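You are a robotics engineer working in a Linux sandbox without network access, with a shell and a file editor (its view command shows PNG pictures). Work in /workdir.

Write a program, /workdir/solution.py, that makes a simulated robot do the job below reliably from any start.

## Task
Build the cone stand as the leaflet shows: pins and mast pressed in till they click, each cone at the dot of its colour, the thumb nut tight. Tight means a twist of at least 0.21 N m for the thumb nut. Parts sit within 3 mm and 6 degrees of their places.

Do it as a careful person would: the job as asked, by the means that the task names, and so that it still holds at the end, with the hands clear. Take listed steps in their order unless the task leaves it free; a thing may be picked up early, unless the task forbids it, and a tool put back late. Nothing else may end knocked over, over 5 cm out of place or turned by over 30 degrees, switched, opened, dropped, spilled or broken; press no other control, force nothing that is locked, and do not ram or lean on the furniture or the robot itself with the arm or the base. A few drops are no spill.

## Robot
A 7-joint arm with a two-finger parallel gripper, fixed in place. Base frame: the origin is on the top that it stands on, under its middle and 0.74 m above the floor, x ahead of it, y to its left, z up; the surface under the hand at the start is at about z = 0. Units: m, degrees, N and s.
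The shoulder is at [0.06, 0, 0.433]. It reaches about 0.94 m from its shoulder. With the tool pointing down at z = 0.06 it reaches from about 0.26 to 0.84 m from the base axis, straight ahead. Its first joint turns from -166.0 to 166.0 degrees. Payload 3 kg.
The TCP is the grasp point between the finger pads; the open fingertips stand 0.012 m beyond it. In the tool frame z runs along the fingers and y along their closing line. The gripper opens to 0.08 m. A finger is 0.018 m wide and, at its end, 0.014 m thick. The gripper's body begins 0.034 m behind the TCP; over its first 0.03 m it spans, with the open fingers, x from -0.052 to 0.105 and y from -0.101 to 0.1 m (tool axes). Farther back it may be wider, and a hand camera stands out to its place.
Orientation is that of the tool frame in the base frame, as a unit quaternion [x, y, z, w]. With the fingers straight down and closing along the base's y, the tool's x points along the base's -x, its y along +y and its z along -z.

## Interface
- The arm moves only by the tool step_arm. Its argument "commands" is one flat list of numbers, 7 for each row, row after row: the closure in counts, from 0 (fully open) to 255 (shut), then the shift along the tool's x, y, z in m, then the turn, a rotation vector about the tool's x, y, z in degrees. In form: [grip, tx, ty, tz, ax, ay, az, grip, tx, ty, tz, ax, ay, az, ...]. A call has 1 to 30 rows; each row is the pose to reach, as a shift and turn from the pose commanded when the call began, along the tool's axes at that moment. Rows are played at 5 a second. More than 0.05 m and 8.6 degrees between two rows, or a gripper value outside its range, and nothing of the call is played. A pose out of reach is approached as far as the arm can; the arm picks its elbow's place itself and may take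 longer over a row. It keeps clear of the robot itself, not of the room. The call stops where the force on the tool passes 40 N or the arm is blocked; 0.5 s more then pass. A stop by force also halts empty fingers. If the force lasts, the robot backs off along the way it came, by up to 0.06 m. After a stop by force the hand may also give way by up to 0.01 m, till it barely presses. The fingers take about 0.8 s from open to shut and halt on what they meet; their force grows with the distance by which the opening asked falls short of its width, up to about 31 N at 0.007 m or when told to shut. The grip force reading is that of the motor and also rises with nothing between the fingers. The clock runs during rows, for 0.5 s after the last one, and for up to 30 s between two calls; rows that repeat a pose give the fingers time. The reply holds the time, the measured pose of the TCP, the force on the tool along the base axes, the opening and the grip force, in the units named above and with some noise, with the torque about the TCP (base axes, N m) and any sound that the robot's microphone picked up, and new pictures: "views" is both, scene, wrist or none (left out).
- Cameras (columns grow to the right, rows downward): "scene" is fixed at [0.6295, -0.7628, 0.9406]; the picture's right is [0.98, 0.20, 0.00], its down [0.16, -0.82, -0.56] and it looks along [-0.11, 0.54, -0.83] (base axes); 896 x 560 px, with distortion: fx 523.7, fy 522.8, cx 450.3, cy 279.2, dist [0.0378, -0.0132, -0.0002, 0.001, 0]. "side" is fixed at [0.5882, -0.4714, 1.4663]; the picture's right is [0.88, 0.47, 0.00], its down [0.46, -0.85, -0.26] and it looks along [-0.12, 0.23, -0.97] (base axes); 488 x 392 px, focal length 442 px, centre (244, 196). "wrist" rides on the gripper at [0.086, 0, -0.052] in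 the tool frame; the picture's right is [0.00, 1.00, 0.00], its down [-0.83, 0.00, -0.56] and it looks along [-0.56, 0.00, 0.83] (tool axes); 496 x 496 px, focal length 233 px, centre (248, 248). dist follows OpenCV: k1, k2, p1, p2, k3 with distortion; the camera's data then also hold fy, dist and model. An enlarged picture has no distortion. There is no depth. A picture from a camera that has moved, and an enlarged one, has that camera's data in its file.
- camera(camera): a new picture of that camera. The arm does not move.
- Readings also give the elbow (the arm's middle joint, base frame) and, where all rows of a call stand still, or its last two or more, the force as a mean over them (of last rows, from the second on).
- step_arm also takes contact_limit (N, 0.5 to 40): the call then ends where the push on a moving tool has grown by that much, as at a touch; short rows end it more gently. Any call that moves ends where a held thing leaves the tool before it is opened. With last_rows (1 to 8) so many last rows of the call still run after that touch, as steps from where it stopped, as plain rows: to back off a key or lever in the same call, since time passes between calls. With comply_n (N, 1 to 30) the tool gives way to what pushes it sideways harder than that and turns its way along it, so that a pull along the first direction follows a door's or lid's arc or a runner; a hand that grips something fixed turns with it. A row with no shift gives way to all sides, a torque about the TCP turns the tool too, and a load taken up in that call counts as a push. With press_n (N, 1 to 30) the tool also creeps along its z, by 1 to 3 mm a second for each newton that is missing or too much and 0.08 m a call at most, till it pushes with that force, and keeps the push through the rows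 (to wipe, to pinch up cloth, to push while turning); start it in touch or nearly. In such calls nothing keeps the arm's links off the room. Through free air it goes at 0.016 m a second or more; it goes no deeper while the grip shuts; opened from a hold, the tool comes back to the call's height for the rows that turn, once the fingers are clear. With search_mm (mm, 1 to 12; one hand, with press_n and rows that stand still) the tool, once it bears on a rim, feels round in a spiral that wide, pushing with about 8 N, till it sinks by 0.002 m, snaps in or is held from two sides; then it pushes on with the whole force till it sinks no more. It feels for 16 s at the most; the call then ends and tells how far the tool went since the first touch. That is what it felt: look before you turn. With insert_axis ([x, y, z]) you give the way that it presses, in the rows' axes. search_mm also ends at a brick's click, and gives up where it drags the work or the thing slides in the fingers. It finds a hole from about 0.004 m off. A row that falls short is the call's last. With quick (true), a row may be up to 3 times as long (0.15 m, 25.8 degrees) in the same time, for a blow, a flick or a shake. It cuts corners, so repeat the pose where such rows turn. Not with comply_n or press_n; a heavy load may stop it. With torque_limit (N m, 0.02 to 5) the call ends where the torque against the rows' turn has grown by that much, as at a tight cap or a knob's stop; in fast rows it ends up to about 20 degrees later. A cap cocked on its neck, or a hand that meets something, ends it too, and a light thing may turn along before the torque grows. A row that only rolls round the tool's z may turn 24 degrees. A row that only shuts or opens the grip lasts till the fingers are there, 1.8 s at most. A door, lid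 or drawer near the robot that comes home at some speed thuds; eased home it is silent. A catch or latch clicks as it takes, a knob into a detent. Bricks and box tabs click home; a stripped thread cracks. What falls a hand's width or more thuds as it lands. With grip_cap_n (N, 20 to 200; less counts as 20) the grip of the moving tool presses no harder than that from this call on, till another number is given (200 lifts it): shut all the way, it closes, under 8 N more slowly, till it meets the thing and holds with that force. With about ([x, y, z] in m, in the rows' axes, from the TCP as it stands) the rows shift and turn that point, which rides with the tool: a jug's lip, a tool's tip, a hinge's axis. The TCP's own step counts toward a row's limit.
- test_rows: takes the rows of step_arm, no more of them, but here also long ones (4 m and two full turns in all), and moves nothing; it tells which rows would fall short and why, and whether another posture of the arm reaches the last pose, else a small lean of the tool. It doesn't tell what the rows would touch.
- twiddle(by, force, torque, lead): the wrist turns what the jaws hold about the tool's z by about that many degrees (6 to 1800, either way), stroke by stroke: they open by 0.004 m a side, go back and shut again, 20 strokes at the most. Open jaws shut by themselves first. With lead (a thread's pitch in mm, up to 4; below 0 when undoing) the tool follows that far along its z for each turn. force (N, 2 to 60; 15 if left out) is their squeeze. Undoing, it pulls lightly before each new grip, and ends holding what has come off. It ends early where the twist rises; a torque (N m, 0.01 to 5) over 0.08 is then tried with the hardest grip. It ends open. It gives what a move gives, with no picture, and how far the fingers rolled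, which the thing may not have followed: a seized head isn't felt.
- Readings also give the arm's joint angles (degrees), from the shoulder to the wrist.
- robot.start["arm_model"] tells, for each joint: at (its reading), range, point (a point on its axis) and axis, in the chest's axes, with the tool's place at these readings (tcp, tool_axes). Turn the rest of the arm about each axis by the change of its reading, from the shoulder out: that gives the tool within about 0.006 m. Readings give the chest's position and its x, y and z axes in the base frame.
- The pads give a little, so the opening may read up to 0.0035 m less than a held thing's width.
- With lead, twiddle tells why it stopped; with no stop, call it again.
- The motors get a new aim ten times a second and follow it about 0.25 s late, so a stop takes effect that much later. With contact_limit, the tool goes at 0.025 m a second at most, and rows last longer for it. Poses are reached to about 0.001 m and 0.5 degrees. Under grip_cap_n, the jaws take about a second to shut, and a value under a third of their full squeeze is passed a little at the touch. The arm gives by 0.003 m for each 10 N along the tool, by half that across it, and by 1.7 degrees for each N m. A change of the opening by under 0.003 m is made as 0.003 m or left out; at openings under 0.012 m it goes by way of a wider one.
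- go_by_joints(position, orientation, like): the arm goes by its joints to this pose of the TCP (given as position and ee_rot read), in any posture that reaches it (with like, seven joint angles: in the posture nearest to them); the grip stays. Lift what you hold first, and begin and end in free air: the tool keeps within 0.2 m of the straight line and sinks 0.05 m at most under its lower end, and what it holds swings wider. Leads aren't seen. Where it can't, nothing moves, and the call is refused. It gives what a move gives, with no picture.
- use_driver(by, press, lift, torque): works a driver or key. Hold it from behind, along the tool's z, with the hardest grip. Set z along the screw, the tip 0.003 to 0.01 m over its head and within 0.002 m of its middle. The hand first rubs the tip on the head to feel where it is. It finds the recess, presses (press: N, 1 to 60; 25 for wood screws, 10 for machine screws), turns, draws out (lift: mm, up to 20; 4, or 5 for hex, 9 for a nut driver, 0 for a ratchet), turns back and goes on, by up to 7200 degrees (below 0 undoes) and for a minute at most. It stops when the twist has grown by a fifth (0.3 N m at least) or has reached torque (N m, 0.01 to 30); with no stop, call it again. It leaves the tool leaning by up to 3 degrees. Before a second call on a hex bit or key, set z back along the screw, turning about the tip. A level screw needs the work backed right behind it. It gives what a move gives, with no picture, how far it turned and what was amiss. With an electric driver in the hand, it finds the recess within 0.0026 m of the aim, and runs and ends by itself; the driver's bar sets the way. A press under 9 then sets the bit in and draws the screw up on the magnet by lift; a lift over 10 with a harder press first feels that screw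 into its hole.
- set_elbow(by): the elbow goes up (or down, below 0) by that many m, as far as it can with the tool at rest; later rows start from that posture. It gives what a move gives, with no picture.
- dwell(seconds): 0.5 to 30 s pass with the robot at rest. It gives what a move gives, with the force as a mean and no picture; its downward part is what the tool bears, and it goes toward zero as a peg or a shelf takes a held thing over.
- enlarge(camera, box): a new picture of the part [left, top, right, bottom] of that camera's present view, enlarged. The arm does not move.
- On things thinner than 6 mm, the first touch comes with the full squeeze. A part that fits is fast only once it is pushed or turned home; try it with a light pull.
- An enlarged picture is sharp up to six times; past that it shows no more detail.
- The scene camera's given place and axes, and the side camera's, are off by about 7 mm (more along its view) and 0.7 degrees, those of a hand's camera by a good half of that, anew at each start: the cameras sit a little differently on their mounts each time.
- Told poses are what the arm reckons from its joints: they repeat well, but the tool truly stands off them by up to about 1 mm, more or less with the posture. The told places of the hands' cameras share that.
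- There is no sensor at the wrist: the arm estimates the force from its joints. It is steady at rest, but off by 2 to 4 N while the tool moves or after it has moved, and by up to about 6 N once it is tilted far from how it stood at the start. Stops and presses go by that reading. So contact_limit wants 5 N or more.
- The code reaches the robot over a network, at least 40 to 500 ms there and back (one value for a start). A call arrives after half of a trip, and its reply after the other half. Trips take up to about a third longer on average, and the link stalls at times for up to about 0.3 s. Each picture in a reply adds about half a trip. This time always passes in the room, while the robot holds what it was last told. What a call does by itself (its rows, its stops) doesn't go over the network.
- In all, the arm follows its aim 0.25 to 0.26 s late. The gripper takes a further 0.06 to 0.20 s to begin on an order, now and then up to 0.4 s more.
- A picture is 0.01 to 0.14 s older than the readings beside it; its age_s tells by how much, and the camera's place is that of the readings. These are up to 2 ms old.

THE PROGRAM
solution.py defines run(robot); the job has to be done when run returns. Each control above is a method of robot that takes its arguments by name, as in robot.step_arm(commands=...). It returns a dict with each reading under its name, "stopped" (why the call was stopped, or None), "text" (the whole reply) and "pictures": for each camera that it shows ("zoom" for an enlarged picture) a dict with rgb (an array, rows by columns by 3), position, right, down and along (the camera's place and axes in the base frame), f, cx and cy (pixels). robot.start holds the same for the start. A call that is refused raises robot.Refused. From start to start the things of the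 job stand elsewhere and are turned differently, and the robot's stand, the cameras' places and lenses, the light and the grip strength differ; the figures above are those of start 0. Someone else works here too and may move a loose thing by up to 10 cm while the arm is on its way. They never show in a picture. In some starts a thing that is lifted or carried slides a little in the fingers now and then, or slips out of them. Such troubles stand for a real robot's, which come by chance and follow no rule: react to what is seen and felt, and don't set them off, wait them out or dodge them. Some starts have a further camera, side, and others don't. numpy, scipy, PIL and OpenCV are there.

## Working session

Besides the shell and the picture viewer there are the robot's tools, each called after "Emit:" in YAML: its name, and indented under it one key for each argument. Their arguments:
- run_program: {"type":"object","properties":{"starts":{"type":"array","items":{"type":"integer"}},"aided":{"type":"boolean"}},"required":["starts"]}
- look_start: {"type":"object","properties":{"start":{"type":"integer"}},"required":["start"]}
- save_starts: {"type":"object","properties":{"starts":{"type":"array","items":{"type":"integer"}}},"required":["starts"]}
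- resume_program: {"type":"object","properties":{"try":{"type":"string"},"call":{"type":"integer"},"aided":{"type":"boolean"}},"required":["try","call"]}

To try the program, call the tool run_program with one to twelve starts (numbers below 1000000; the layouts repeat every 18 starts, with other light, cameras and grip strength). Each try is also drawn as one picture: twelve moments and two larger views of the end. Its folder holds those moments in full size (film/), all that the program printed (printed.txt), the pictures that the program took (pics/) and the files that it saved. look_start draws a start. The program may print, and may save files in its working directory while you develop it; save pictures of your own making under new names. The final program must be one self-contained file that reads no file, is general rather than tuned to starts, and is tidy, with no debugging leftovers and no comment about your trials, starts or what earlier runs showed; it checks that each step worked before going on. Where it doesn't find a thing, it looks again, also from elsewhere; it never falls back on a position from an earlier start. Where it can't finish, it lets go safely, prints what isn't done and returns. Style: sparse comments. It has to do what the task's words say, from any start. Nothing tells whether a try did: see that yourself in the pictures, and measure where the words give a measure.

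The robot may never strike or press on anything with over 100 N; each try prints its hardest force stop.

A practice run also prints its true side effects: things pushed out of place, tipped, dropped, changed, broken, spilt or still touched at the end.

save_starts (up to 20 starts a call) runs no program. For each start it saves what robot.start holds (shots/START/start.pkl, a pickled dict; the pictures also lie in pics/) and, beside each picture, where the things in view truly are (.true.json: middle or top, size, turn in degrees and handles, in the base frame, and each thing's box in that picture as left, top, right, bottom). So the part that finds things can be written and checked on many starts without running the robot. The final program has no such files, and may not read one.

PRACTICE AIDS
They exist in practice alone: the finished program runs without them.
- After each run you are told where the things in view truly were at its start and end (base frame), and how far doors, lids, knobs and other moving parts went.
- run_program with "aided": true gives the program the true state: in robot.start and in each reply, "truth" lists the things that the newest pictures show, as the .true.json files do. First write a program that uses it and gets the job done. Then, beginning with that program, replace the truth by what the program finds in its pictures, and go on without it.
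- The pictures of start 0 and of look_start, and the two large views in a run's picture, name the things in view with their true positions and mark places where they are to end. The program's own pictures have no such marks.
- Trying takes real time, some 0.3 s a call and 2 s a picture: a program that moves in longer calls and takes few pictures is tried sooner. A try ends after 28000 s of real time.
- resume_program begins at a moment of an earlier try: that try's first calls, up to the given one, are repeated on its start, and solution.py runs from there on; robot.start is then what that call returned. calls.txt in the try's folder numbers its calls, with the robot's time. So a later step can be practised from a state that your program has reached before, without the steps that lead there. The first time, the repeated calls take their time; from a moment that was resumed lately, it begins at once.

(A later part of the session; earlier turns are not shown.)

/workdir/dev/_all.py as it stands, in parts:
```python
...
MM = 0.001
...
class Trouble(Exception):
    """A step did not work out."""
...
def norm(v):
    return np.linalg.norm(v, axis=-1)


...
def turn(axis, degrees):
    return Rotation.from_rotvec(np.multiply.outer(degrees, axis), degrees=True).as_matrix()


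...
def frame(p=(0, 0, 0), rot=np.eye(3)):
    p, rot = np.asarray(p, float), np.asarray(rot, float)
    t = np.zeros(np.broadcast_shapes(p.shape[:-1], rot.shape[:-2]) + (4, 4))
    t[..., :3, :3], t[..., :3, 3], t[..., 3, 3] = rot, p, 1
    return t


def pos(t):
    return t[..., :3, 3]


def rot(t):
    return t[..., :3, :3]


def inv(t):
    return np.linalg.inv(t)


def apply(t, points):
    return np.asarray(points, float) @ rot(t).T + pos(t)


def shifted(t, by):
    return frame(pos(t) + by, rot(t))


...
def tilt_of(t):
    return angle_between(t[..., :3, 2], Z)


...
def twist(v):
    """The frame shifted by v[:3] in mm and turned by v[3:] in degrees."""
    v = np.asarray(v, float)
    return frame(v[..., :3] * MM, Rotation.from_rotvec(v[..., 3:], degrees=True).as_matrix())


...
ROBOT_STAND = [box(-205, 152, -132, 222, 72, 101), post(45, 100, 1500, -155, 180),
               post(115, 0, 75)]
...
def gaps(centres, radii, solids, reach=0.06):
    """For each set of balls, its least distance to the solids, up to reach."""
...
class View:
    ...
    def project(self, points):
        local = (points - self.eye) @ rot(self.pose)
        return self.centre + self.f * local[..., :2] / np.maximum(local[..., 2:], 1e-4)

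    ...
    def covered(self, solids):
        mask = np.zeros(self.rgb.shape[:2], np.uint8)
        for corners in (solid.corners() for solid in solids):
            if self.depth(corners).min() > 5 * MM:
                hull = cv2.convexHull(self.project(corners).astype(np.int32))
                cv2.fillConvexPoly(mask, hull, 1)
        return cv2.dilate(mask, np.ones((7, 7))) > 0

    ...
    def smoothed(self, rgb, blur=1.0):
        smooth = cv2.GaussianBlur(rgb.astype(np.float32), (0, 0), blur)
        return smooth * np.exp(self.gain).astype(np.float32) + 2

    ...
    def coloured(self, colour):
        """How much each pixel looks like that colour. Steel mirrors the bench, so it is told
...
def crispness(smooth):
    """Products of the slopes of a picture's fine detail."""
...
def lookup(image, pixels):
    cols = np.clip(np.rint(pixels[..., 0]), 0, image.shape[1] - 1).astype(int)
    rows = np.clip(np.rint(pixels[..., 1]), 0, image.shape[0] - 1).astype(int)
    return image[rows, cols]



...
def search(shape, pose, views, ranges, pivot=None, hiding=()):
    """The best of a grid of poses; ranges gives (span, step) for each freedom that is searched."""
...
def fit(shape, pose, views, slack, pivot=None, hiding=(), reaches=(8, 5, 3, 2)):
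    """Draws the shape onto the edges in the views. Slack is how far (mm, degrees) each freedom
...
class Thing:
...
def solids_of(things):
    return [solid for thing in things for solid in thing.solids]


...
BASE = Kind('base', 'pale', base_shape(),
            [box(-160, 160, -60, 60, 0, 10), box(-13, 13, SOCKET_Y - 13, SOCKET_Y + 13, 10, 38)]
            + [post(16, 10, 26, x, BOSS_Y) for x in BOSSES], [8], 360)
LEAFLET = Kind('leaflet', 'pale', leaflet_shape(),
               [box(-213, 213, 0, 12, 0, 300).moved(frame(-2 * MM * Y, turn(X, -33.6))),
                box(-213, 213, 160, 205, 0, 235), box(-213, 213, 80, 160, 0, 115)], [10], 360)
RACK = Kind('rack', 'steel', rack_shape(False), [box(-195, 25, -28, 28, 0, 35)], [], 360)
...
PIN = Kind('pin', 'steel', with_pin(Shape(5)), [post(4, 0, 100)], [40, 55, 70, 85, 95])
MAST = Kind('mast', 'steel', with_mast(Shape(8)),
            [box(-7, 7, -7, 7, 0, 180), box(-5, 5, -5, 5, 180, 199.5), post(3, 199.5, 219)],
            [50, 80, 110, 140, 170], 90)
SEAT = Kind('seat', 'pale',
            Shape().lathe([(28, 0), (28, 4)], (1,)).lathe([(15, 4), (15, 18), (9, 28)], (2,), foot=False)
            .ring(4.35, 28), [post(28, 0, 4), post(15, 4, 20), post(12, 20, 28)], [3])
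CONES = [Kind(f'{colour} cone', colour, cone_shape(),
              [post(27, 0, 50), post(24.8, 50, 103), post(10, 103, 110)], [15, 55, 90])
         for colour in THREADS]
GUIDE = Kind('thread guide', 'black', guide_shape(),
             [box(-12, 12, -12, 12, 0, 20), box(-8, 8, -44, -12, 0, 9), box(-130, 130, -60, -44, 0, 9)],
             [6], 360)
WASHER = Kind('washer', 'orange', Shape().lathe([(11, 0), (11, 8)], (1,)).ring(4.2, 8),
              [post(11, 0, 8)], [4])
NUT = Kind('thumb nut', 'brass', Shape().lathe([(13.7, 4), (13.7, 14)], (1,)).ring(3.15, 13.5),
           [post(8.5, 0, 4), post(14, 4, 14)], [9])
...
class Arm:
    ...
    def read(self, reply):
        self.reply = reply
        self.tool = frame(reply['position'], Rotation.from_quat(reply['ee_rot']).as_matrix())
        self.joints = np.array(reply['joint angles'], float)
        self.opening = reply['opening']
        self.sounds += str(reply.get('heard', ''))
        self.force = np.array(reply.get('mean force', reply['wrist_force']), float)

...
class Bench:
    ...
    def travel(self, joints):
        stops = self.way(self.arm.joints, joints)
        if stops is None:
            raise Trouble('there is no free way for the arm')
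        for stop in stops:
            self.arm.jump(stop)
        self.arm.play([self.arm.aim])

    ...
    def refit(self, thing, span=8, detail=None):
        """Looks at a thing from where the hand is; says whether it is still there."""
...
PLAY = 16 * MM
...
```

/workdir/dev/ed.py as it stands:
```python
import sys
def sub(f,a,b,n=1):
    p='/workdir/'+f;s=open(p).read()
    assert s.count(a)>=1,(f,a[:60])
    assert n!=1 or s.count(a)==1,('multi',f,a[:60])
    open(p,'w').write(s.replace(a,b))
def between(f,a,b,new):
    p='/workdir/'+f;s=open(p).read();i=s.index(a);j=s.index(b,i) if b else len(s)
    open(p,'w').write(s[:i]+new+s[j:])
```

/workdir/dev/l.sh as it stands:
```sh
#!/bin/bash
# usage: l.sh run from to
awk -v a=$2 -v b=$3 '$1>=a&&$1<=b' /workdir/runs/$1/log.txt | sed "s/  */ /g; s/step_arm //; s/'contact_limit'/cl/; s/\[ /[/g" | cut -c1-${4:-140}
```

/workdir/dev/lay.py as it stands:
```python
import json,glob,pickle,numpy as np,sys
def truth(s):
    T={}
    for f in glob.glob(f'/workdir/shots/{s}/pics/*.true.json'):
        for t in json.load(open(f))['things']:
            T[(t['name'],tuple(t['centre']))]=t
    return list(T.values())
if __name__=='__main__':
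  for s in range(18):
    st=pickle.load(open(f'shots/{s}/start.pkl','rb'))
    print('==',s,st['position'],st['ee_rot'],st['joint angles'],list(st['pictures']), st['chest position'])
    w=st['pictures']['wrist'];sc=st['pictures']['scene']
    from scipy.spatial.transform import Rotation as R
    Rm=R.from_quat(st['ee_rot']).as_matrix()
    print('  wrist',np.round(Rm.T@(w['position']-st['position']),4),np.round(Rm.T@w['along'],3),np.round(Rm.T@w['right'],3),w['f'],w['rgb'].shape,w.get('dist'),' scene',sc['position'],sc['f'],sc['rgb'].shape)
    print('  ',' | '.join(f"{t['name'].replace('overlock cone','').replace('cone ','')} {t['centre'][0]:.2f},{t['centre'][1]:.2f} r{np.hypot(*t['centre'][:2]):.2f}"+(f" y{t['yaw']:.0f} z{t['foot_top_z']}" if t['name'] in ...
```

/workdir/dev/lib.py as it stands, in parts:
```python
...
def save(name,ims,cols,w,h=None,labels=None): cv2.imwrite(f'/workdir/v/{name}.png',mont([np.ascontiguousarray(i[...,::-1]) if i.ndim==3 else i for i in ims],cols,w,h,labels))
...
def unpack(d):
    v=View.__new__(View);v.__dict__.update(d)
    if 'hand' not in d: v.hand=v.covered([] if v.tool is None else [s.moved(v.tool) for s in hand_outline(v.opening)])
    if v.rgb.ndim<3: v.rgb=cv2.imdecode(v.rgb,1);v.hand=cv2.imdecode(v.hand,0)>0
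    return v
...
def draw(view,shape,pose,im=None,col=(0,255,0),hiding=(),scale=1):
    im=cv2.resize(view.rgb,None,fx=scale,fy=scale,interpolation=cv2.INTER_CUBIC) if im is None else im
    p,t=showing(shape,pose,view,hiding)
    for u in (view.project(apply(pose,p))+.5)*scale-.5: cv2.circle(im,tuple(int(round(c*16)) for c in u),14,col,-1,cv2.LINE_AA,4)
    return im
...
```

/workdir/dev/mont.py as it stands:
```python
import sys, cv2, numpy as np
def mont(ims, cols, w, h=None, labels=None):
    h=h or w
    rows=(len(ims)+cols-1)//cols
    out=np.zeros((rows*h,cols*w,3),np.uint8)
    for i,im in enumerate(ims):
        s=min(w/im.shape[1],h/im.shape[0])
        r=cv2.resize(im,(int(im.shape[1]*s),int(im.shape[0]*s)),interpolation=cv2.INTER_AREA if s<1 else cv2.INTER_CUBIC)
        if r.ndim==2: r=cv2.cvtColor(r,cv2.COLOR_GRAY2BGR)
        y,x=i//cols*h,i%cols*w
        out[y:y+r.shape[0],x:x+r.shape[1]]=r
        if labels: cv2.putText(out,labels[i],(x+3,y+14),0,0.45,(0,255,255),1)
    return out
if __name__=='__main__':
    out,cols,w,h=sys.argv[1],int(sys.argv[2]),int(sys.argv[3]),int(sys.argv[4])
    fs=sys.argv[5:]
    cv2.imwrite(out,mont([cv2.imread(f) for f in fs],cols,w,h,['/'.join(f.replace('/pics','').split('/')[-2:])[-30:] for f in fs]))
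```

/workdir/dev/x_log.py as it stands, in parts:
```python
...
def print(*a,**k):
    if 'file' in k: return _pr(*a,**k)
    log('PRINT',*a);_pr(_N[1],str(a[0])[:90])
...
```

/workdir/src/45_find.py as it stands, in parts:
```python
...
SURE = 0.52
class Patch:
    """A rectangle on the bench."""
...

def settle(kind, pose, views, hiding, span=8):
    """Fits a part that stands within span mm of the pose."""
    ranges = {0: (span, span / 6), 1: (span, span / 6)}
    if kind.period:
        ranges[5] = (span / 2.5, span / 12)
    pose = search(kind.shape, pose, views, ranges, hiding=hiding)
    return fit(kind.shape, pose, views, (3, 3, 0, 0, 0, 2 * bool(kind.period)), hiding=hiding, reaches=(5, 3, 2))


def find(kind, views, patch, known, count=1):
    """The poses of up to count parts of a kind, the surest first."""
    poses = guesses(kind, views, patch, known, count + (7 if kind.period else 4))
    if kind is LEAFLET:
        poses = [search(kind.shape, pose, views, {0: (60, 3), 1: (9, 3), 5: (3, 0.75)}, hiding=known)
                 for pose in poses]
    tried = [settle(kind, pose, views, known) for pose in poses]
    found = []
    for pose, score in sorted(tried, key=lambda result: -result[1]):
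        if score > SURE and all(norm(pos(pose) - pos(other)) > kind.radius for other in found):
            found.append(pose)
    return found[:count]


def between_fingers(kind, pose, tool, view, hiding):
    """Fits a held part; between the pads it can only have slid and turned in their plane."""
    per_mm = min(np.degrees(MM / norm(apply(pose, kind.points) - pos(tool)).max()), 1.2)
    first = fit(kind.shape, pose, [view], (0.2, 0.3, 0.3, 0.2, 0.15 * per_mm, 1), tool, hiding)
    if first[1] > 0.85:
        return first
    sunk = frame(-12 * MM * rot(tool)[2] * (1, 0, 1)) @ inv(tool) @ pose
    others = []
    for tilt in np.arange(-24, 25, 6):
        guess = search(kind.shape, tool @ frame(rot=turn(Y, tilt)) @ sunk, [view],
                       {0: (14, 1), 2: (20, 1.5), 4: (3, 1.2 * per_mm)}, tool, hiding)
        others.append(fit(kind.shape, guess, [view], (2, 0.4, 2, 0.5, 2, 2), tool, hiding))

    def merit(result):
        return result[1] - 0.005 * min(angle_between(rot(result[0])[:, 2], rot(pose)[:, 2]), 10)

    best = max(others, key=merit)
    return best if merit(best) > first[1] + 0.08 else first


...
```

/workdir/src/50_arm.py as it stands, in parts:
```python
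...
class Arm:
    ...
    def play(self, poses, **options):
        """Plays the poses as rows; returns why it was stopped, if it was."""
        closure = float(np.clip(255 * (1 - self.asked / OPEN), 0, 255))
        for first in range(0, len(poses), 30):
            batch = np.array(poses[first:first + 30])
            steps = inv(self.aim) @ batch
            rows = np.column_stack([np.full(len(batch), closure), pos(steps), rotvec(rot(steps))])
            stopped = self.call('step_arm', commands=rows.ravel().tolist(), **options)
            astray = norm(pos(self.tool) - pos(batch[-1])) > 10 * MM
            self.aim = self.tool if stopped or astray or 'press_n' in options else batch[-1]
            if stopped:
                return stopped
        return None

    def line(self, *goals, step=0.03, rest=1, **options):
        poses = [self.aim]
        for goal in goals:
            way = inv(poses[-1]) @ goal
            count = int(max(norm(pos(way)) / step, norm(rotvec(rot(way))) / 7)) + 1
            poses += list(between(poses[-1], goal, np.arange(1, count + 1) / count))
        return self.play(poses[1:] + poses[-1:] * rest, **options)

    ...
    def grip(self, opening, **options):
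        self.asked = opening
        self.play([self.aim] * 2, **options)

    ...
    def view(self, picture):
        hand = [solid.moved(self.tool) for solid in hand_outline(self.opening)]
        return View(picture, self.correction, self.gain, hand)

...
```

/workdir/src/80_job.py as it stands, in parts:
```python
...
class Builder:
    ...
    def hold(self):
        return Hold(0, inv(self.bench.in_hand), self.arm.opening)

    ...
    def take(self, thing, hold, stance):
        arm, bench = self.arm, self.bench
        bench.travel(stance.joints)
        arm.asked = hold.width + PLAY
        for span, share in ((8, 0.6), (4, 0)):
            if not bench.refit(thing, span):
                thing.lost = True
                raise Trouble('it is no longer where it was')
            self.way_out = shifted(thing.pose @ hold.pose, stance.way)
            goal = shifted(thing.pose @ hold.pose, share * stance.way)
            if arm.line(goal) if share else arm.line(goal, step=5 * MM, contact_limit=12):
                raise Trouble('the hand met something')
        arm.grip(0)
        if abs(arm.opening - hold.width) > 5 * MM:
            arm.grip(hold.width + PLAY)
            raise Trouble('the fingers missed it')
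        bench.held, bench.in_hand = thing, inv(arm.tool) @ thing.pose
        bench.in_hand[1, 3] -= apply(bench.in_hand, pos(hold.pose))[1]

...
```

Emit:
run_program:
  starts: [900000,900010,900016]
  aided: true

```text
start 900000: the program ran to its end; ended at 944 s after 811 calls; force stops 1, the hardest at 40 N; side effects: cs cup is still touched; picture: runs/013_start900000/film.png
truly, at the start (base frame, m): cone stand base middle [0.5, -0.174, 0.019], turned -44.0 degrees; cone seat middle [0.279, -0.028, 0.014], turned -78.0 degrees; yellow overlock cone middle [0.626, -0.557, 0.055], turned 34.0 degrees; cone seat middle [0.18, 0.202, 0.014], turned -174.0 degrees; green overlock cone middle [0.536, -0.428, 0.055], turned -159.0 degrees; cone seat middle [0.432, 0.24, 0.014], turned 64.0 degrees; red overlock cone middle [0.789, -0.464, 0.055], turned -37.0 degrees; cone seat middle [0.526, -0.019, 0.014], turned 66.0 degrees; blue overlock cone middle [0.62, -0.37, 0.055], turned -144.0 degrees; thread guide middle [0.384, -0.244, 0.01], turned -40.0 degrees; thick washer middle [0.377, -0.422, 0.004], turned -84.0 degrees; spool pin middle [0.279, 0.124, 0.055], turned -45.0 degrees; spool pin middle [0.308, 0.096, 0.055], turned -45.0 degrees; spool pin middle [0.336, 0.067, 0.055], turned -45.0 degrees; spool pin middle [0.364, 0.039, 0.055], turned -45.0 degrees; square mast middle [0.396, 0.007, 0.115], turned -45.0 degrees
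truly, at the end (base frame, m): cone stand base middle [0.5, -0.174, 0.019], turned -44.0 degrees; cone seat middle [0.35, -0.068, 0.02], turned -95.0 degrees; yellow overlock cone middle [0.626, -0.557, 0.055], turned 34.0 degrees; cone seat middle [0.18, 0.202, 0.014], turned -174.0 degrees; green overlock cone middle [0.509, -0.334, 0.055], turned -158.0 degrees; cone seat middle [0.432, 0.24, 0.014], turned 64.0 degrees; red overlock cone middle [0.789, -0.464, 0.055], turned -37.0 degrees; cone seat middle [0.526, -0.019, 0.014], turned 66.0 degrees; blue overlock cone middle [0.62, -0.37, 0.055], turned -144.0 degrees; thread guide middle [0.383, -0.243, 0.01], turned -40.0 degrees; thick washer middle [0.429, -0.327, 0.013], turned -77.0 degrees; spool pin middle [0.28, 0.122, 0.055], turned -47.0 degrees; spool pin middle [0.308, 0.095, 0.055], turned -45.0 degrees; spool pin middle [0.337, 0.067, 0.055], turned -45.0 degrees; spool pin middle [0.365, 0.039, 0.055], turned -45.0 degrees; square mast middle [0.476, -0.087, 0.12], turned -45.0 degrees
171 yellow conethe fingers missed it
360 seatthe seat is nowhere to be seen
727 thumb nutthe washer is nowhere to be seen
783 seatthe fingers missed it
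786 red conethe arm was stopped on its way: the force on the tool passed its limit at 40 N (th

start 900010: the program ran to its end; ended at 893 s after 977 calls; force stops 0; side effects: none; picture: runs/013_start900010/film.png
truly, at the start (base frame, m): cone stand base middle [0.443, 0.45, 0.019], turned -89.0 degrees; cone seat middle [0.19, 0.193, 0.014], turned 35.0 degrees; yellow overlock cone middle [0.862, 0.261, 0.055], turned 121.0 degrees; cone seat middle [0.295, 0.037, 0.014], turned -165.0 degrees; green overlock cone middle [0.617, 0.327, 0.055], turned -85.0 degrees; cone seat middle [0.29, 0.4, 0.014], turned -128.0 degrees; red overlock cone middle [0.818, 0.362, 0.055], turned -71.0 degrees; cone seat middle [0.398, 0.077, 0.014], turned -77.0 degrees; blue overlock cone middle [0.725, 0.344, 0.055], turned 55.0 degrees; thread guide middle [0.603, 0.069, 0.01], turned -158.0 degrees; thick washer middle [0.384, 0.239, 0.004], turned -176.0 degrees; spool pin middle [0.033, 0.326, 0.055], turned 25.0 degrees; spool pin middle [0.07, 0.343, 0.055], turned 25.0 degrees; spool pin middle [0.106, 0.36, 0.055], turned 25.0 degrees; spool pin middle [0.142, 0.377, 0.055], turned 25.0 degrees; square mast middle [0.183, 0.396, 0.115], turned 25.0 degrees
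truly, at the end (base frame, m): cone stand base middle [0.443, 0.45, 0.019], turned -89.0 degrees; cone seat middle [0.245, 0.255, 0.014], turned 40.0 degrees; yellow overlock cone middle [0.798, 0.164, 0.023], turned 151.0 degrees; cone seat middle [0.345, 0.052, 0.014], turned -165.0 degrees; green overlock cone middle [0.617, 0.327, 0.055], turned -85.0 degrees; cone seat middle [0.29, 0.4, 0.014], turned -128.0 degrees; red overlock cone middle [0.818, 0.362, 0.055], turned -71.0 degrees; cone seat middle [0.407, 0.198, 0.014], turned -75.0 degrees; blue overlock cone middle [0.725, 0.344, 0.055], turned 55.0 degrees; thread guide middle [0.591, 0.108, 0.01], turned -158.0 degrees; thick washer middle [0.384, 0.239, 0.004], turned -176.0 degrees; spool pin middle [0.034, 0.327, 0.055], turned 23.0 degrees; spool pin middle [0.069, 0.343, 0.055], turned 25.0 degrees; spool pin middle [0.106, 0.36, 0.055], turned 27.0 degrees; square mast middle [0.145, 0.512, 0.024], turned 25.0 degrees; thumb nut middle [0.616, 0.221, 0.007], turned 68.0 degrees
86 pinlifting it was stopped: stopped in row 5: the held thing left the tool; the commanded p
403 green conethe yellow cone is nowhere to be seen
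582 washerthe hand met something
725 thumb nutthe yellow cone is nowhere to be seen
952 red conethe yellow cone is nowhere to be seen

start 900016: the program ran to its end; ended at 688 s after 788 calls; force stops 0; side effects: none; picture: runs/013_start900016/film.png
truly, at the start (base frame, m): cone stand base middle [0.527, 0.275, 0.019], turned 0.0 degrees; cone seat middle [0.17, 0.095, 0.014], turned -32.0 degrees; yellow overlock cone middle [0.857, 0.119, 0.055], turned -159.0 degrees; cone seat middle [0.397, 0.491, 0.014], turned -69.0 degrees; green overlock cone middle [0.763, 0.095, 0.055], turned -14.0 degrees; cone seat middle [0.243, 0.527, 0.014], turned 96.0 degrees; red overlock cone middle [0.883, 0.277, 0.055], turned -20.0 degrees; cone seat middle [0.242, 0.199, 0.014], turned 168.0 degrees; blue overlock cone middle [0.754, 0.209, 0.055], turned -131.0 degrees; thread guide middle [0.364, 0.033, 0.01], turned -164.0 degrees; thick washer middle [0.472, 0.465, 0.004], turned 38.0 degrees; spool pin middle [0.076, 0.329, 0.055], turned -5.0 degrees; spool pin middle [0.116, 0.325, 0.055], turned -5.0 degrees; spool pin middle [0.156, 0.321, 0.055], turned -5.0 degrees; spool pin middle [0.196, 0.318, 0.055], turned -5.0 degrees; square mast middle [0.241, 0.313, 0.115], turned -5.0 degrees
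truly, at the end (base frame, m): cone stand base middle [0.527, 0.275, 0.019], turned 0.0 degrees; cone seat middle [0.275, 0.16, 0.016], turned -33.0 degrees; yellow overlock cone middle [0.857, 0.119, 0.055], turned -159.0 degrees; cone seat middle [0.397, 0.491, 0.014], turned -69.0 degrees; green overlock cone middle [0.596, 0.12, 0.023], turned 145.0 degrees; red overlock cone middle [0.883, 0.277, 0.055], turned -20.0 degrees; cone seat middle [0.242, 0.199, 0.014], turned 168.0 degrees; blue overlock cone middle [0.754, 0.209, 0.055], turned -131.0 degrees; thread guide middle [0.364, 0.033, 0.01], turned -164.0 degrees; thick washer middle [0.481, 0.437, 0.004], turned 37.0 degrees; spool pin middle [0.076, 0.329, 0.055], turned -5.0 degrees; spool pin middle [0.116, 0.325, 0.055], turned -6.0 degrees; spool pin middle [0.156, 0.322, 0.055], turned -6.0 degrees; spool pin middle [0.196, 0.318, 0.055], turned -5.0 degrees; square mast middle [0.393, 0.32, 0.017], turned -96.0 degrees; thumb nut middle [0.617, 0.029, 0.007], turned -93.0 degrees
169 yellow conethe fingers missed it
255 seatthe fingers missed it
483 thread guidethe green cone is nowhere to be seen
668 thumb nutthe green cone is nowhere to be seen
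751 seatit is no longer where it was
765 red conethe fingers missed it
```

```bash
cd /workdir; head -1 runs/013_start900000/log.txt; dev/l.sh 013_start900000 160 172; dev/l.sh 013_start900016 245 256;  dev/l.sh 013_start900010 80 90; dev/l.sh 013_start900010 574 583; dev/l.sh 013_start900000 775 790; grep -h "SLID\|REFUSED" runs/013*/log.txt | cut -c1-150; grep -h DROPPED runs/013_start900010/log.txt
```

```text
   0 CWD /workdir/runs/013_start900000
 160 DROPPED seat sim 221 real 237 cpu 43 rss 277
 163 TAKE yellow cone [624.6 -558.41 0. ] lean 8 cost 1.3
 166 fit 7 refit yellow cone 0.83 n217 [0.5 1. 0. 0. 0. -0. ]
 167 {} [623.6 -556.1 142.7] F [0.3 1.9 -1. ] op 61.5 {'out of reach, approached as far as the arm can': 'row 16 (row 16: the arm is stretch
 168 fit 8 refit yellow cone 0.77 n225 [0.4 0.4 0. 0. 0. -0. ]
 169 {cl: 12} [622.6 -554.6 139.3] F [0.7 0.7 0. ] op 61.5 {'out of reach, approached as far as the arm can': 'row 1 (row 1: the arm is stre
 171 PRINT yellow conethe fingers missed it
 172 dwell {'seconds': 1} [622.5 -554.7 140.3] F [0.66 1.02 -0.33] op 62.2 
 247 TAKE seat [240.94 200.06 0. ] lean 24 cost 3.5
 250 fit 13 refit seat 0.83 n174 [0.1 -0.2 0. 0. 0. 0. ]
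 251 {} [241.3 199.9 65.7] F [-2. 2.1 1.3] op 45.9 {'out of reach, approached as far as the arm can': 'row 11 (row 11: joint 6 at its end (1
 252 fit 14 refit seat 0.70 n151 [0.2 0.4 0. 0. 0. 0. ]
 253 {cl: 12} [241.4 199.8 65.6] F [-1.5 1.5 1.7] op 45.9 {'out of reach, approached as far as the arm can': 'row 1 (row 1: joint 6 at its e
 255 PRINT seatthe fingers missed it
 256 dwell {'seconds': 1} [241.3 199.8 65.5] F [-1.74 1.44 1.85] op 45.9 
 81 fit 1 refit pin 0.65 n57 [-0.1 -0.8 0. 0. 0. -0. ]
 82 {} [33.6 326.5 118.5] F [1.4 0.2 -1.6] op 23.8 {'out of reach, approached as far as the arm can': 'row 22 (row 22: joint 7 at its end (1
 83 fit 2 refit pin 0.79 n56 [0.6 0.1 0. 0. 0. -0. ]
 84 {cl: 12} [34.2 326.2 86.1] F [0. 0.1 -1.7] op 23.8 
 86 {} [34.2 325.8 121.3] F [0.3 1.1 -1.6] op 0.0 stopped in row 5: the held thing left the tool {'out of reach, approached as far as the ar
 86 PRINT pinlifting it was stopped: stopped in row 5: the held thing left the tool; the commanded pose is now the measured one
 87 dwell {'seconds': 1} [34.1 325.8 121.2] F [0.14 1.11 -1.54] op 0.0 
 576 TAKE washer [384.04 239.26 0. ] lean 0 cost 3.2
 579 fit 25 refit washer 0.84 n96 [-0.2 -0.7 0. 0. 0. 0. ]
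 581 fit 26 refit washer 0.84 n97 [0.2 -0.1 0. 0. 0. 0. ]
 582 {cl: 12} [383.7 238.4 16.3] F [-1.1 1.8 0.4] op 38.1 stopped in row 11: TOUCH 
 582 PRINT washerthe hand met something
 583 dwell {'seconds': 1} [383.9 238.5 16.4] F [-0.72 1.75 -0.12] op 38.1 
 775 TAKE seat [179.11 201.36 0. ] lean 42 cost 3.1
 778 fit 31 refit seat 0.89 n192 [0.6 0.9 0. 0. 0. -0. ]
 779 {} [195.4 229.5 54.5] F [1. 2.6 -1.2] op 46.1 {'out of reach, approached as far as the arm can': "row 16 (row 16: the arm would meet th
 780 fit 32 refit seat 0.82 n109 [0.1 1.1 0. 0. 0. -0. ]
 781 {cl: 12} [195.8 228.6 53.3] F [0.7 2.9 -1.3] op 46.1 {'out of reach, approached as far as the arm can': "row 1 (row 1: the arm would me
 783 PRINT seatthe fingers missed it
 784 dwell {'seconds': 1} [195.2 228.4 53.4] F [0.82 2.42 -1.58] op 46.1 
 786 go_by_joints {} [201.3 227.1 37.5] F [1.5 3. -3.7] op 46.1 the force on the tool passed its limit at 40 N (the readings are from after 
 786 PRINT red conethe arm was stopped on its way: the force on the tool passed its limit at 40 N (the readings are from after the stop); th
 787 dwell {'seconds': 1} [201. 227.3 37.5] F [1.16 3.65 -3.76] op 46.1 {'stops so far': '1, the hardest at 40 N'}
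 739 SLID pin [-1.1 -0.1 27.4 -0.1 -3.4 -0. ]
 134 DROPPED seat sim 175 real 189 cpu 41 rss 283
 176 DROPPED yellow cone sim 218 real 227 cpu 44 rss 283
 220 DROPPED pin sim 264 real 273 cpu 49 rss 283
 262 DROPPED seat sim 313 real 318 cpu 52 rss 283
 447 DROPPED mast sim 466 real 477 cpu 68 rss 301
 489 DROPPED thread guide sim 513 real 522 cpu 72 rss 301
 769 DROPPED pin sim 744 real 752 cpu 96 rss 301
 811 DROPPED seat sim 784 real 787 cpu 98 rss 301
```

```bash
cd /workdir && cat > /tmp/a.py <<'EOF'
exec(open('/workdir/dev/lib.py').read())
ims=[];L=[]
for f in sorted(glob.glob('runs/013*/drop*.pkl'),key=lambda f:f[-6:]):
    d=pickle.load(open(f,'rb'));v=unpack(d['views'][0]);c=v.project(pos(d['last'])*(1,1,0))
    ims.append(cv2.getRectSubPix(v.rgb,(640,560),tuple(map(float,c))));L.append(f[18:20]+' '+f[-6:-4]+d['name'][:6])
save('a',ims,7,280,245,L);print(len(ims),str(d['truth'][0])[:600])
EOF
python /tmp/a.py
```

```text
23 [{'name': 'cone stand base', 'centre': [0.527, 0.275, 0.019], 'size': [0.32, 0.12, 0.038], 'yaw': 0.0, 'tilt': 0, 'foot_top_z': [0.0, 0.038]}, {'name': 'cone seat', 'centre': [0.275, 0.16, 0.016], 'size': [0.056, 0.053, 0.028], 'yaw': -33.0, 'tilt': 5, 'foot_top_z': [-0.001, 0.033]}, {'name': 'yellow overlock cone', 'centre': [0.857, 0.119, 0.055], 'size': [0.054, 0.051, 0.11], 'yaw': -159.0, 'tilt': 0, 'foot_top_z': [0.0, 0.11]}, {'name': 'cone seat', 'centre': [0.397, 0.491, 0.014], 'size': [0.056, 0.053, 0.028], 'yaw': -69.0, 'tilt': 0, 'foot_top_z': [0.0, 0.028]}, {'name': 'green overlock 
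```

View /workdir/v/a.png

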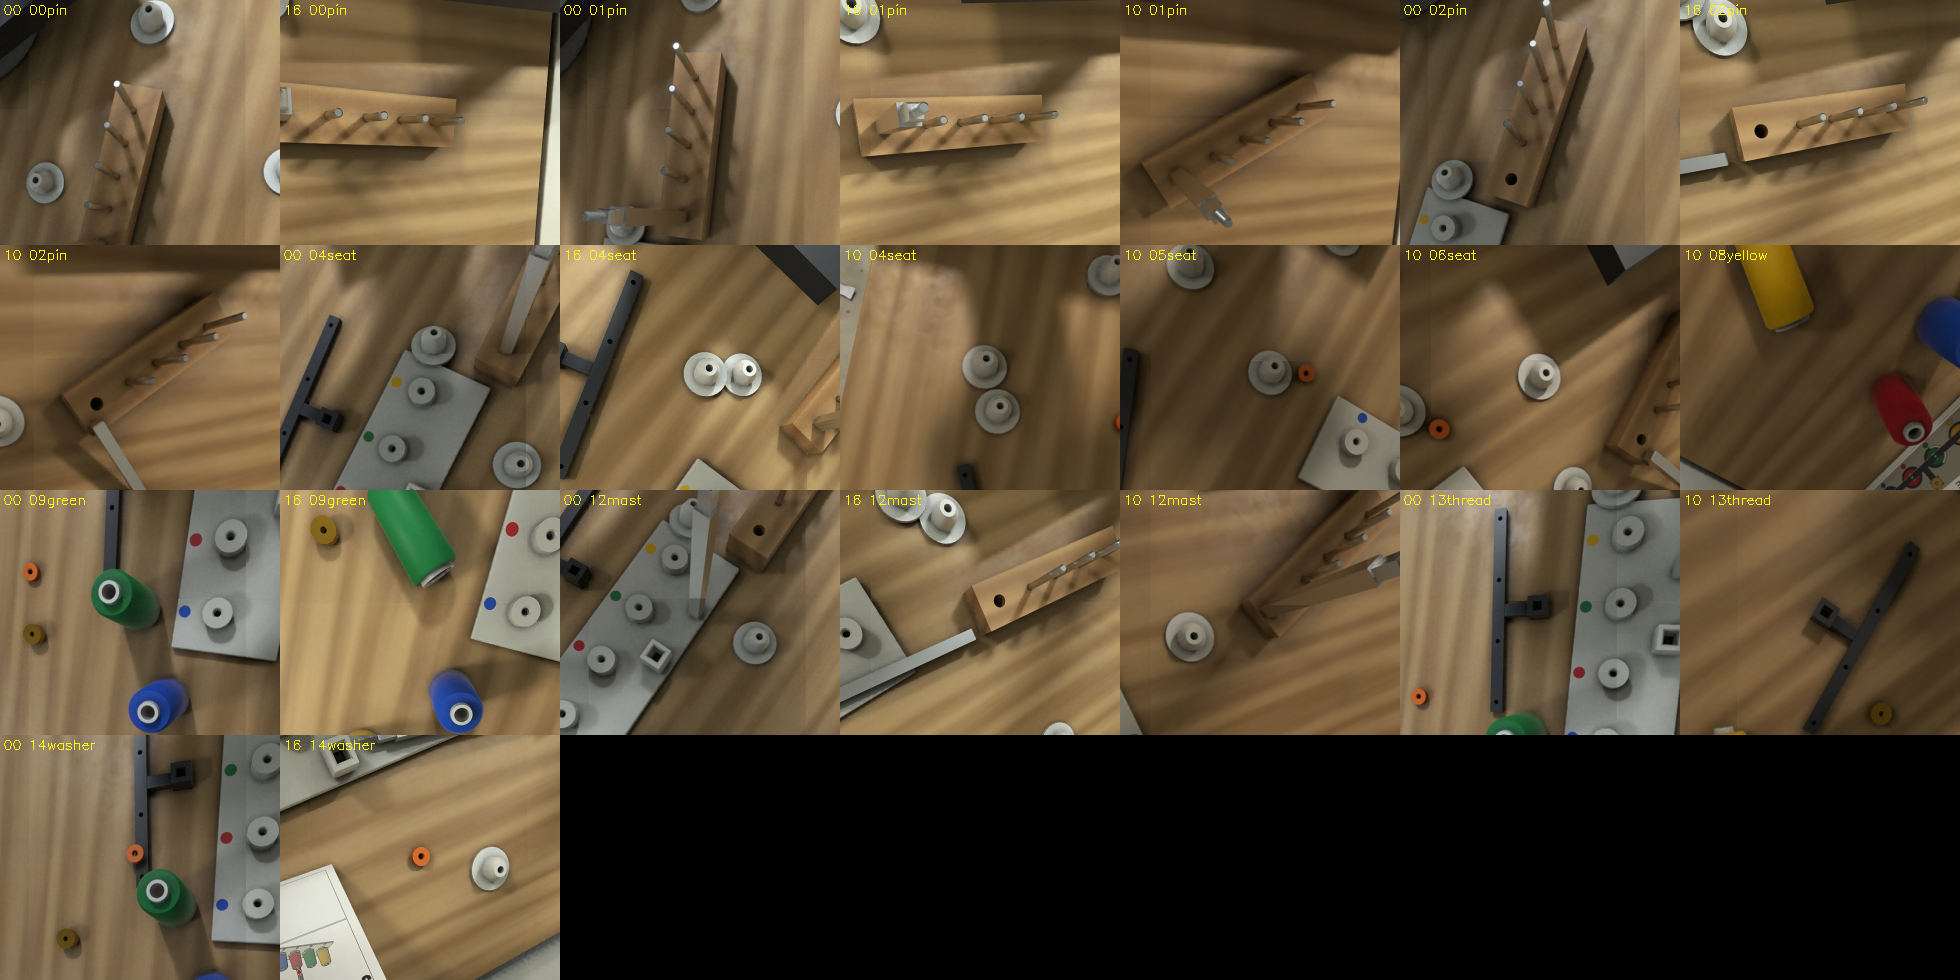

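```bash
cd /workdir
python - <<'EOF'
import sys;sys.path.insert(0,'dev')
from ed import *
between('src/80_job.py','        bench.travel(stance.joints)\n        arm.asked','        arm.grip(0)\n        if abs','''        relative = inv(thing.pose) @ stance.tool
        bench.travel(stance.joints)
        arm.asked = hold.width + PLAY
        for span, share in ((8, 0.6), (4, 0)):
            if not bench.refit(thing, span):
                thing.lost = True
                raise Trouble('it is no longer where it was')
            self.way_out = shifted(thing.pose @ relative, stance.way)
            goal = shifted(thing.pose @ relative, share * stance.way)
            stopped = arm.line(goal) if share else arm.line(goal, step=5 * MM, contact_limit=12)
            if stopped:
                raise Trouble(f'the hand did not get to it: {stopped}')
''')
sub('src/50_arm.py','''            astray = norm(pos(self.tool) - pos(batch[-1])) > 10 * MM
            self.aim = self.tool if stopped or astray or 'press_n' in options else batch[-1]
''','''            if not stopped and norm(pos(self.tool) - pos(batch[-1])) > 14 * MM:
                stopped = 'the arm fell short'
            self.aim = self.tool if stopped or 'out of reach' in self.reply['text'] else batch[-1]
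''')
between('src/45_find.py','def settle','def find(','''def settle(kind, pose, views, hiding, span=8):
    """Fits a part that rests within span mm of the pose."""
    ranges = {0: (span, span / 6), 1: (span, span / 6)}
    if kind.period or tilt_of(pose) > 30:
        ranges[5] = (span / 2.5, span / 12)
    pose = search(kind.shape, pose, views, ranges, hiding=hiding)
    slack = (3, 3, 0, 0, 0, 2 * (5 in ranges))
    return fit(kind.shape, pose, views, slack, hiding=hiding, reaches=(5, 3, 2))


''')
sub('src/45_find.py','def between_fingers','''def unexplained(kind, view, others):
    """The pixels that may show a part, and that the other things do not account for."""
    if kind.colour not in ('pale', 'steel'):
        return view.coloured(kind.colour) & ~view.covered(ROBOT_STAND[:1])
    xx, _, yy = crispness(view.smoothed(view.rgb))
    edges = np.uint8(xx + yy > 0.03)
    flat = [thing for thing in others if thing.kind in (BASE, RACK)]
    edges[view.covered(solids_of(thing for thing in others if thing not in flat))] = 0
    for thing in flat:
        points, tangents = np.split(thing.kind.shape.edges[:, :6], 2, 1)
        dashes = [view.project(apply(thing.pose, points + way * tangents)) for way in (-3 * MM, 3 * MM)]
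        cv2.polylines(edges, np.stack(dashes, 1).astype(np.int32), False, 0, 7)
    filled = cv2.morphologyEx(edges, cv2.MORPH_CLOSE, np.ones((17, 17)))
    filled = cv2.morphologyEx(filled, cv2.MORPH_OPEN, np.ones((8, 8))) > 0
    return filled | view.coloured('pale') & ~view.covered(solids_of(others) + ROBOT_STAND[:1])


def swarm(kind, seeds, views, maps):
    """The pose near the seeds that puts most of a part onto the marked pixels."""
    rng, middle = np.random.default_rng(0), kind.points.mean(0)
    points = rng.permutation(kind.points)[:120] - middle
    poses = frame(rng.choice(seeds, 2000), Rotation.from_quat(rng.normal(size=(2000, 4))).as_matrix())
    for spread in np.geomspace(1, 0.04, 18):
        placed = points @ np.swapaxes(rot(poses), 1, 2) + pos(poses)[:, None]
        merit = sum(lookup(marks, view.project(placed)) for view, marks in zip(views, maps))
        best = poses[np.argsort(-np.sum(merit ** 2 * (placed[..., 2] > -2 * MM), 1))[:40]]
        steps = rng.normal(size=(20, 40, 6)) * spread * [8, 8, 8, 16, 16, 16]
        poses = (best @ twist(steps.reshape(-1, 6)).reshape(20, 40, 4, 4)).reshape(-1, 4, 4)
        poses[:40] = best
    return best[0] @ frame(-middle)


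def find_fallen(kind, views, patch, others):
    """The pose of a part that may lie on the patch in any way, or None."""
    maps, known = [unexplained(kind, view, others) for view in views], solids_of(others)
    cells, levels, hull = patch.cells(4 * MM), np.arange(3 * MM, 0.24, 5 * MM), []
    for level in levels:
        sees = np.array([view.sees(cells + level * Z) for view in views])
        marked = sees & [lookup(m, v.project(cells + level * Z)) for v, m in zip(views, maps)]
        hull.append(marked.sum(0) > np.maximum(0.7 * sees.sum(0), 2))
        hull[-1][hull[-1]] = gaps(cells[hull[-1], None] + level * Z, np.zeros(1), known) > 2 * MM
    labels = ndimage.label(ndimage.binary_dilation(hull, iterations=2))[0] * np.array(hull)
    sizes, found = np.bincount(labels.ravel())[1:], [(None, SURE)]
    for label in np.argsort(-sizes)[:5] + 1:
        level, row, col = np.nonzero(labels == label)
        pose = swarm(kind, cells[row, col] + levels[level, None] * Z, views, maps)
        middle = frame(kind.points.mean(0))
        for flip, spin in itertools.product((0, 180), range(0, 90 if kind is MAST else 1, 15)):
            guess = pose @ middle @ frame(rot=turn(Y, flip) @ turn(Z, spin)) @ inv(middle)
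            found.append(settle_freely(kind, guess, views, known))
    return max(found, key=lambda result: result[1])[0]


def settle_freely(kind, pose, views, hiding):
    middle = frame(kind.points.mean(0))
    step = np.degrees(1.5 * MM / norm(kind.points - pos(middle)).max())
    ranges = {0: (3, 1.5), 1: (3, 1.5), 2: (9, 1.5), 3: (2 * step, step), 4: (2 * step, step)}
    pose = search(kind.shape, pose, views, ranges, pose @ middle, hiding)
    return fit(kind.shape, pose, views, (3, 3, 3, 6, 6, 6), pose @ middle, hiding, (6, 4, 3, 2))


def between_fingers''')
EOF
cat > dev/t_drop.py <<'EOF'
exec(open('/workdir/dev/lib.py').read())
KK={k.name:k for k in [BASE,LEAFLET,RACK,PIN,MAST,SEAT,GUIDE,WASHER,NUT]+CONES}
_sf=settle_freely;SC=[]
def settle_freely(*a):
    r=_sf(*a);SC.append(r[1]);return r
def one(f):
    t=time.time();d=pickle.load(open(f,'rb'));V=[unpack(x) for x in d['views']];k=KK[d['name']];O=[Thing(KK[n],p) for n,p in d['things']];SC.clear()
    p=find_fallen(k,V,Patch(frame(pos(d['last'])*(1,1,0)),(.3,.3)),O);v=V[0]
    c=v.project(apply(p,k.points.mean(0)) if p is not None else pos(d['last'])*(1,1,0));im=v.rgb.copy();im[unexplained(k,v,O),2]=255
    if p is not None: draw(v,k.shape,p,im)
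    return f"{f[-13:-4]} {k.name} {None if p is None else (apply(p,k.points.mean(0)).round(3),round(tilt_of(p)))} {np.round(sorted(SC)[::-1][:3],2)} {time.time()-t:.0f}s",cv2.getRectSubPix(im,(400,350),tuple(map(float,c)))
if __name__=='__main__':
    from multiprocessing import Pool
    cv2.setNumThreads(1);ims=[]
    with Pool(2) as p:
        for o,im in p.imap(one,sorted(glob.glob('/workdir/runs/'+sys.argv[1]),key=lambda f:f[-6:])): print(o,flush=True);ims.append(im)
    save('a',ims,6,320,280)
EOF
timeout 570 python dev/t_drop.py '013*/drop*.pkl'
```

```text
00/drop00 pin None [0.3  0.18 0.16] 4s
16/drop00 pin (array([0.371, 0.265, 0.004]), 87) [0.91 0.86 0.54] 4s
00/drop01 pin None [0.28 0.24 0.22] 4s
16/drop01 pin (array([0.076, 0.329, 0.054]), 178) [0.68 0.66 0.46] 4s
10/drop01 pin (array([0.07 , 0.344, 0.054]), 179) [0.72 0.65 0.2 ] 4s
00/drop02 pin None [0.15 0.14 0.13] 3s
16/drop02 pin (array([0.075, 0.33 , 0.055]), 1) [0.73 0.71 0.45] 4s
10/drop02 pin None [0.47 0.46 0.37] 3s
00/drop04 seat None [0.27 0.22 0.15] 5s
16/drop04 seat None [0.34 0.24 0.19] 5s
10/drop04 seat (array([ 0.346,  0.052, -0.006]), 176) [0.83 0.82 0.26] 5s
10/drop05 seat (array([ 0.345,  0.053, -0.006]), 176) [0.92 0.83 0.8 ] 5s
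10/drop06 seat (array([ 0.246,  0.255, -0.007]), 177) [0.95 0.83 0.23] 5s
10/drop08 yellow cone (array([0.796, 0.161, 0.023]), 93) [0.85 0.43 0.36] 5s
00/drop09 green cone None [0.28 0.27 0.23] 4s
16/drop09 green cone (array([0.593, 0.118, 0.022]), 93) [0.87 0.47 0.28] 5s
00/drop12 mast None [0.24 0.24 0.23] 24s
16/drop12 mast (array([0.4  , 0.32 , 0.017]), 90) [0.64 0.59 0.52] 26s
10/drop12 mast None [0.35 0.34 0.34] 24s
00/drop13 thread guide None [0.32 0.3  0.15] 8s
10/drop13 thread guide None [0.31 0.28 0.12] 7s
00/drop14 washer (array([ 0.43 , -0.325,  0.009]), 115) [0.52 0.43] 1s
16/drop14 washer (array([0.481, 0.439, 0.005]), 106) [0.56 0.32] 1s
```

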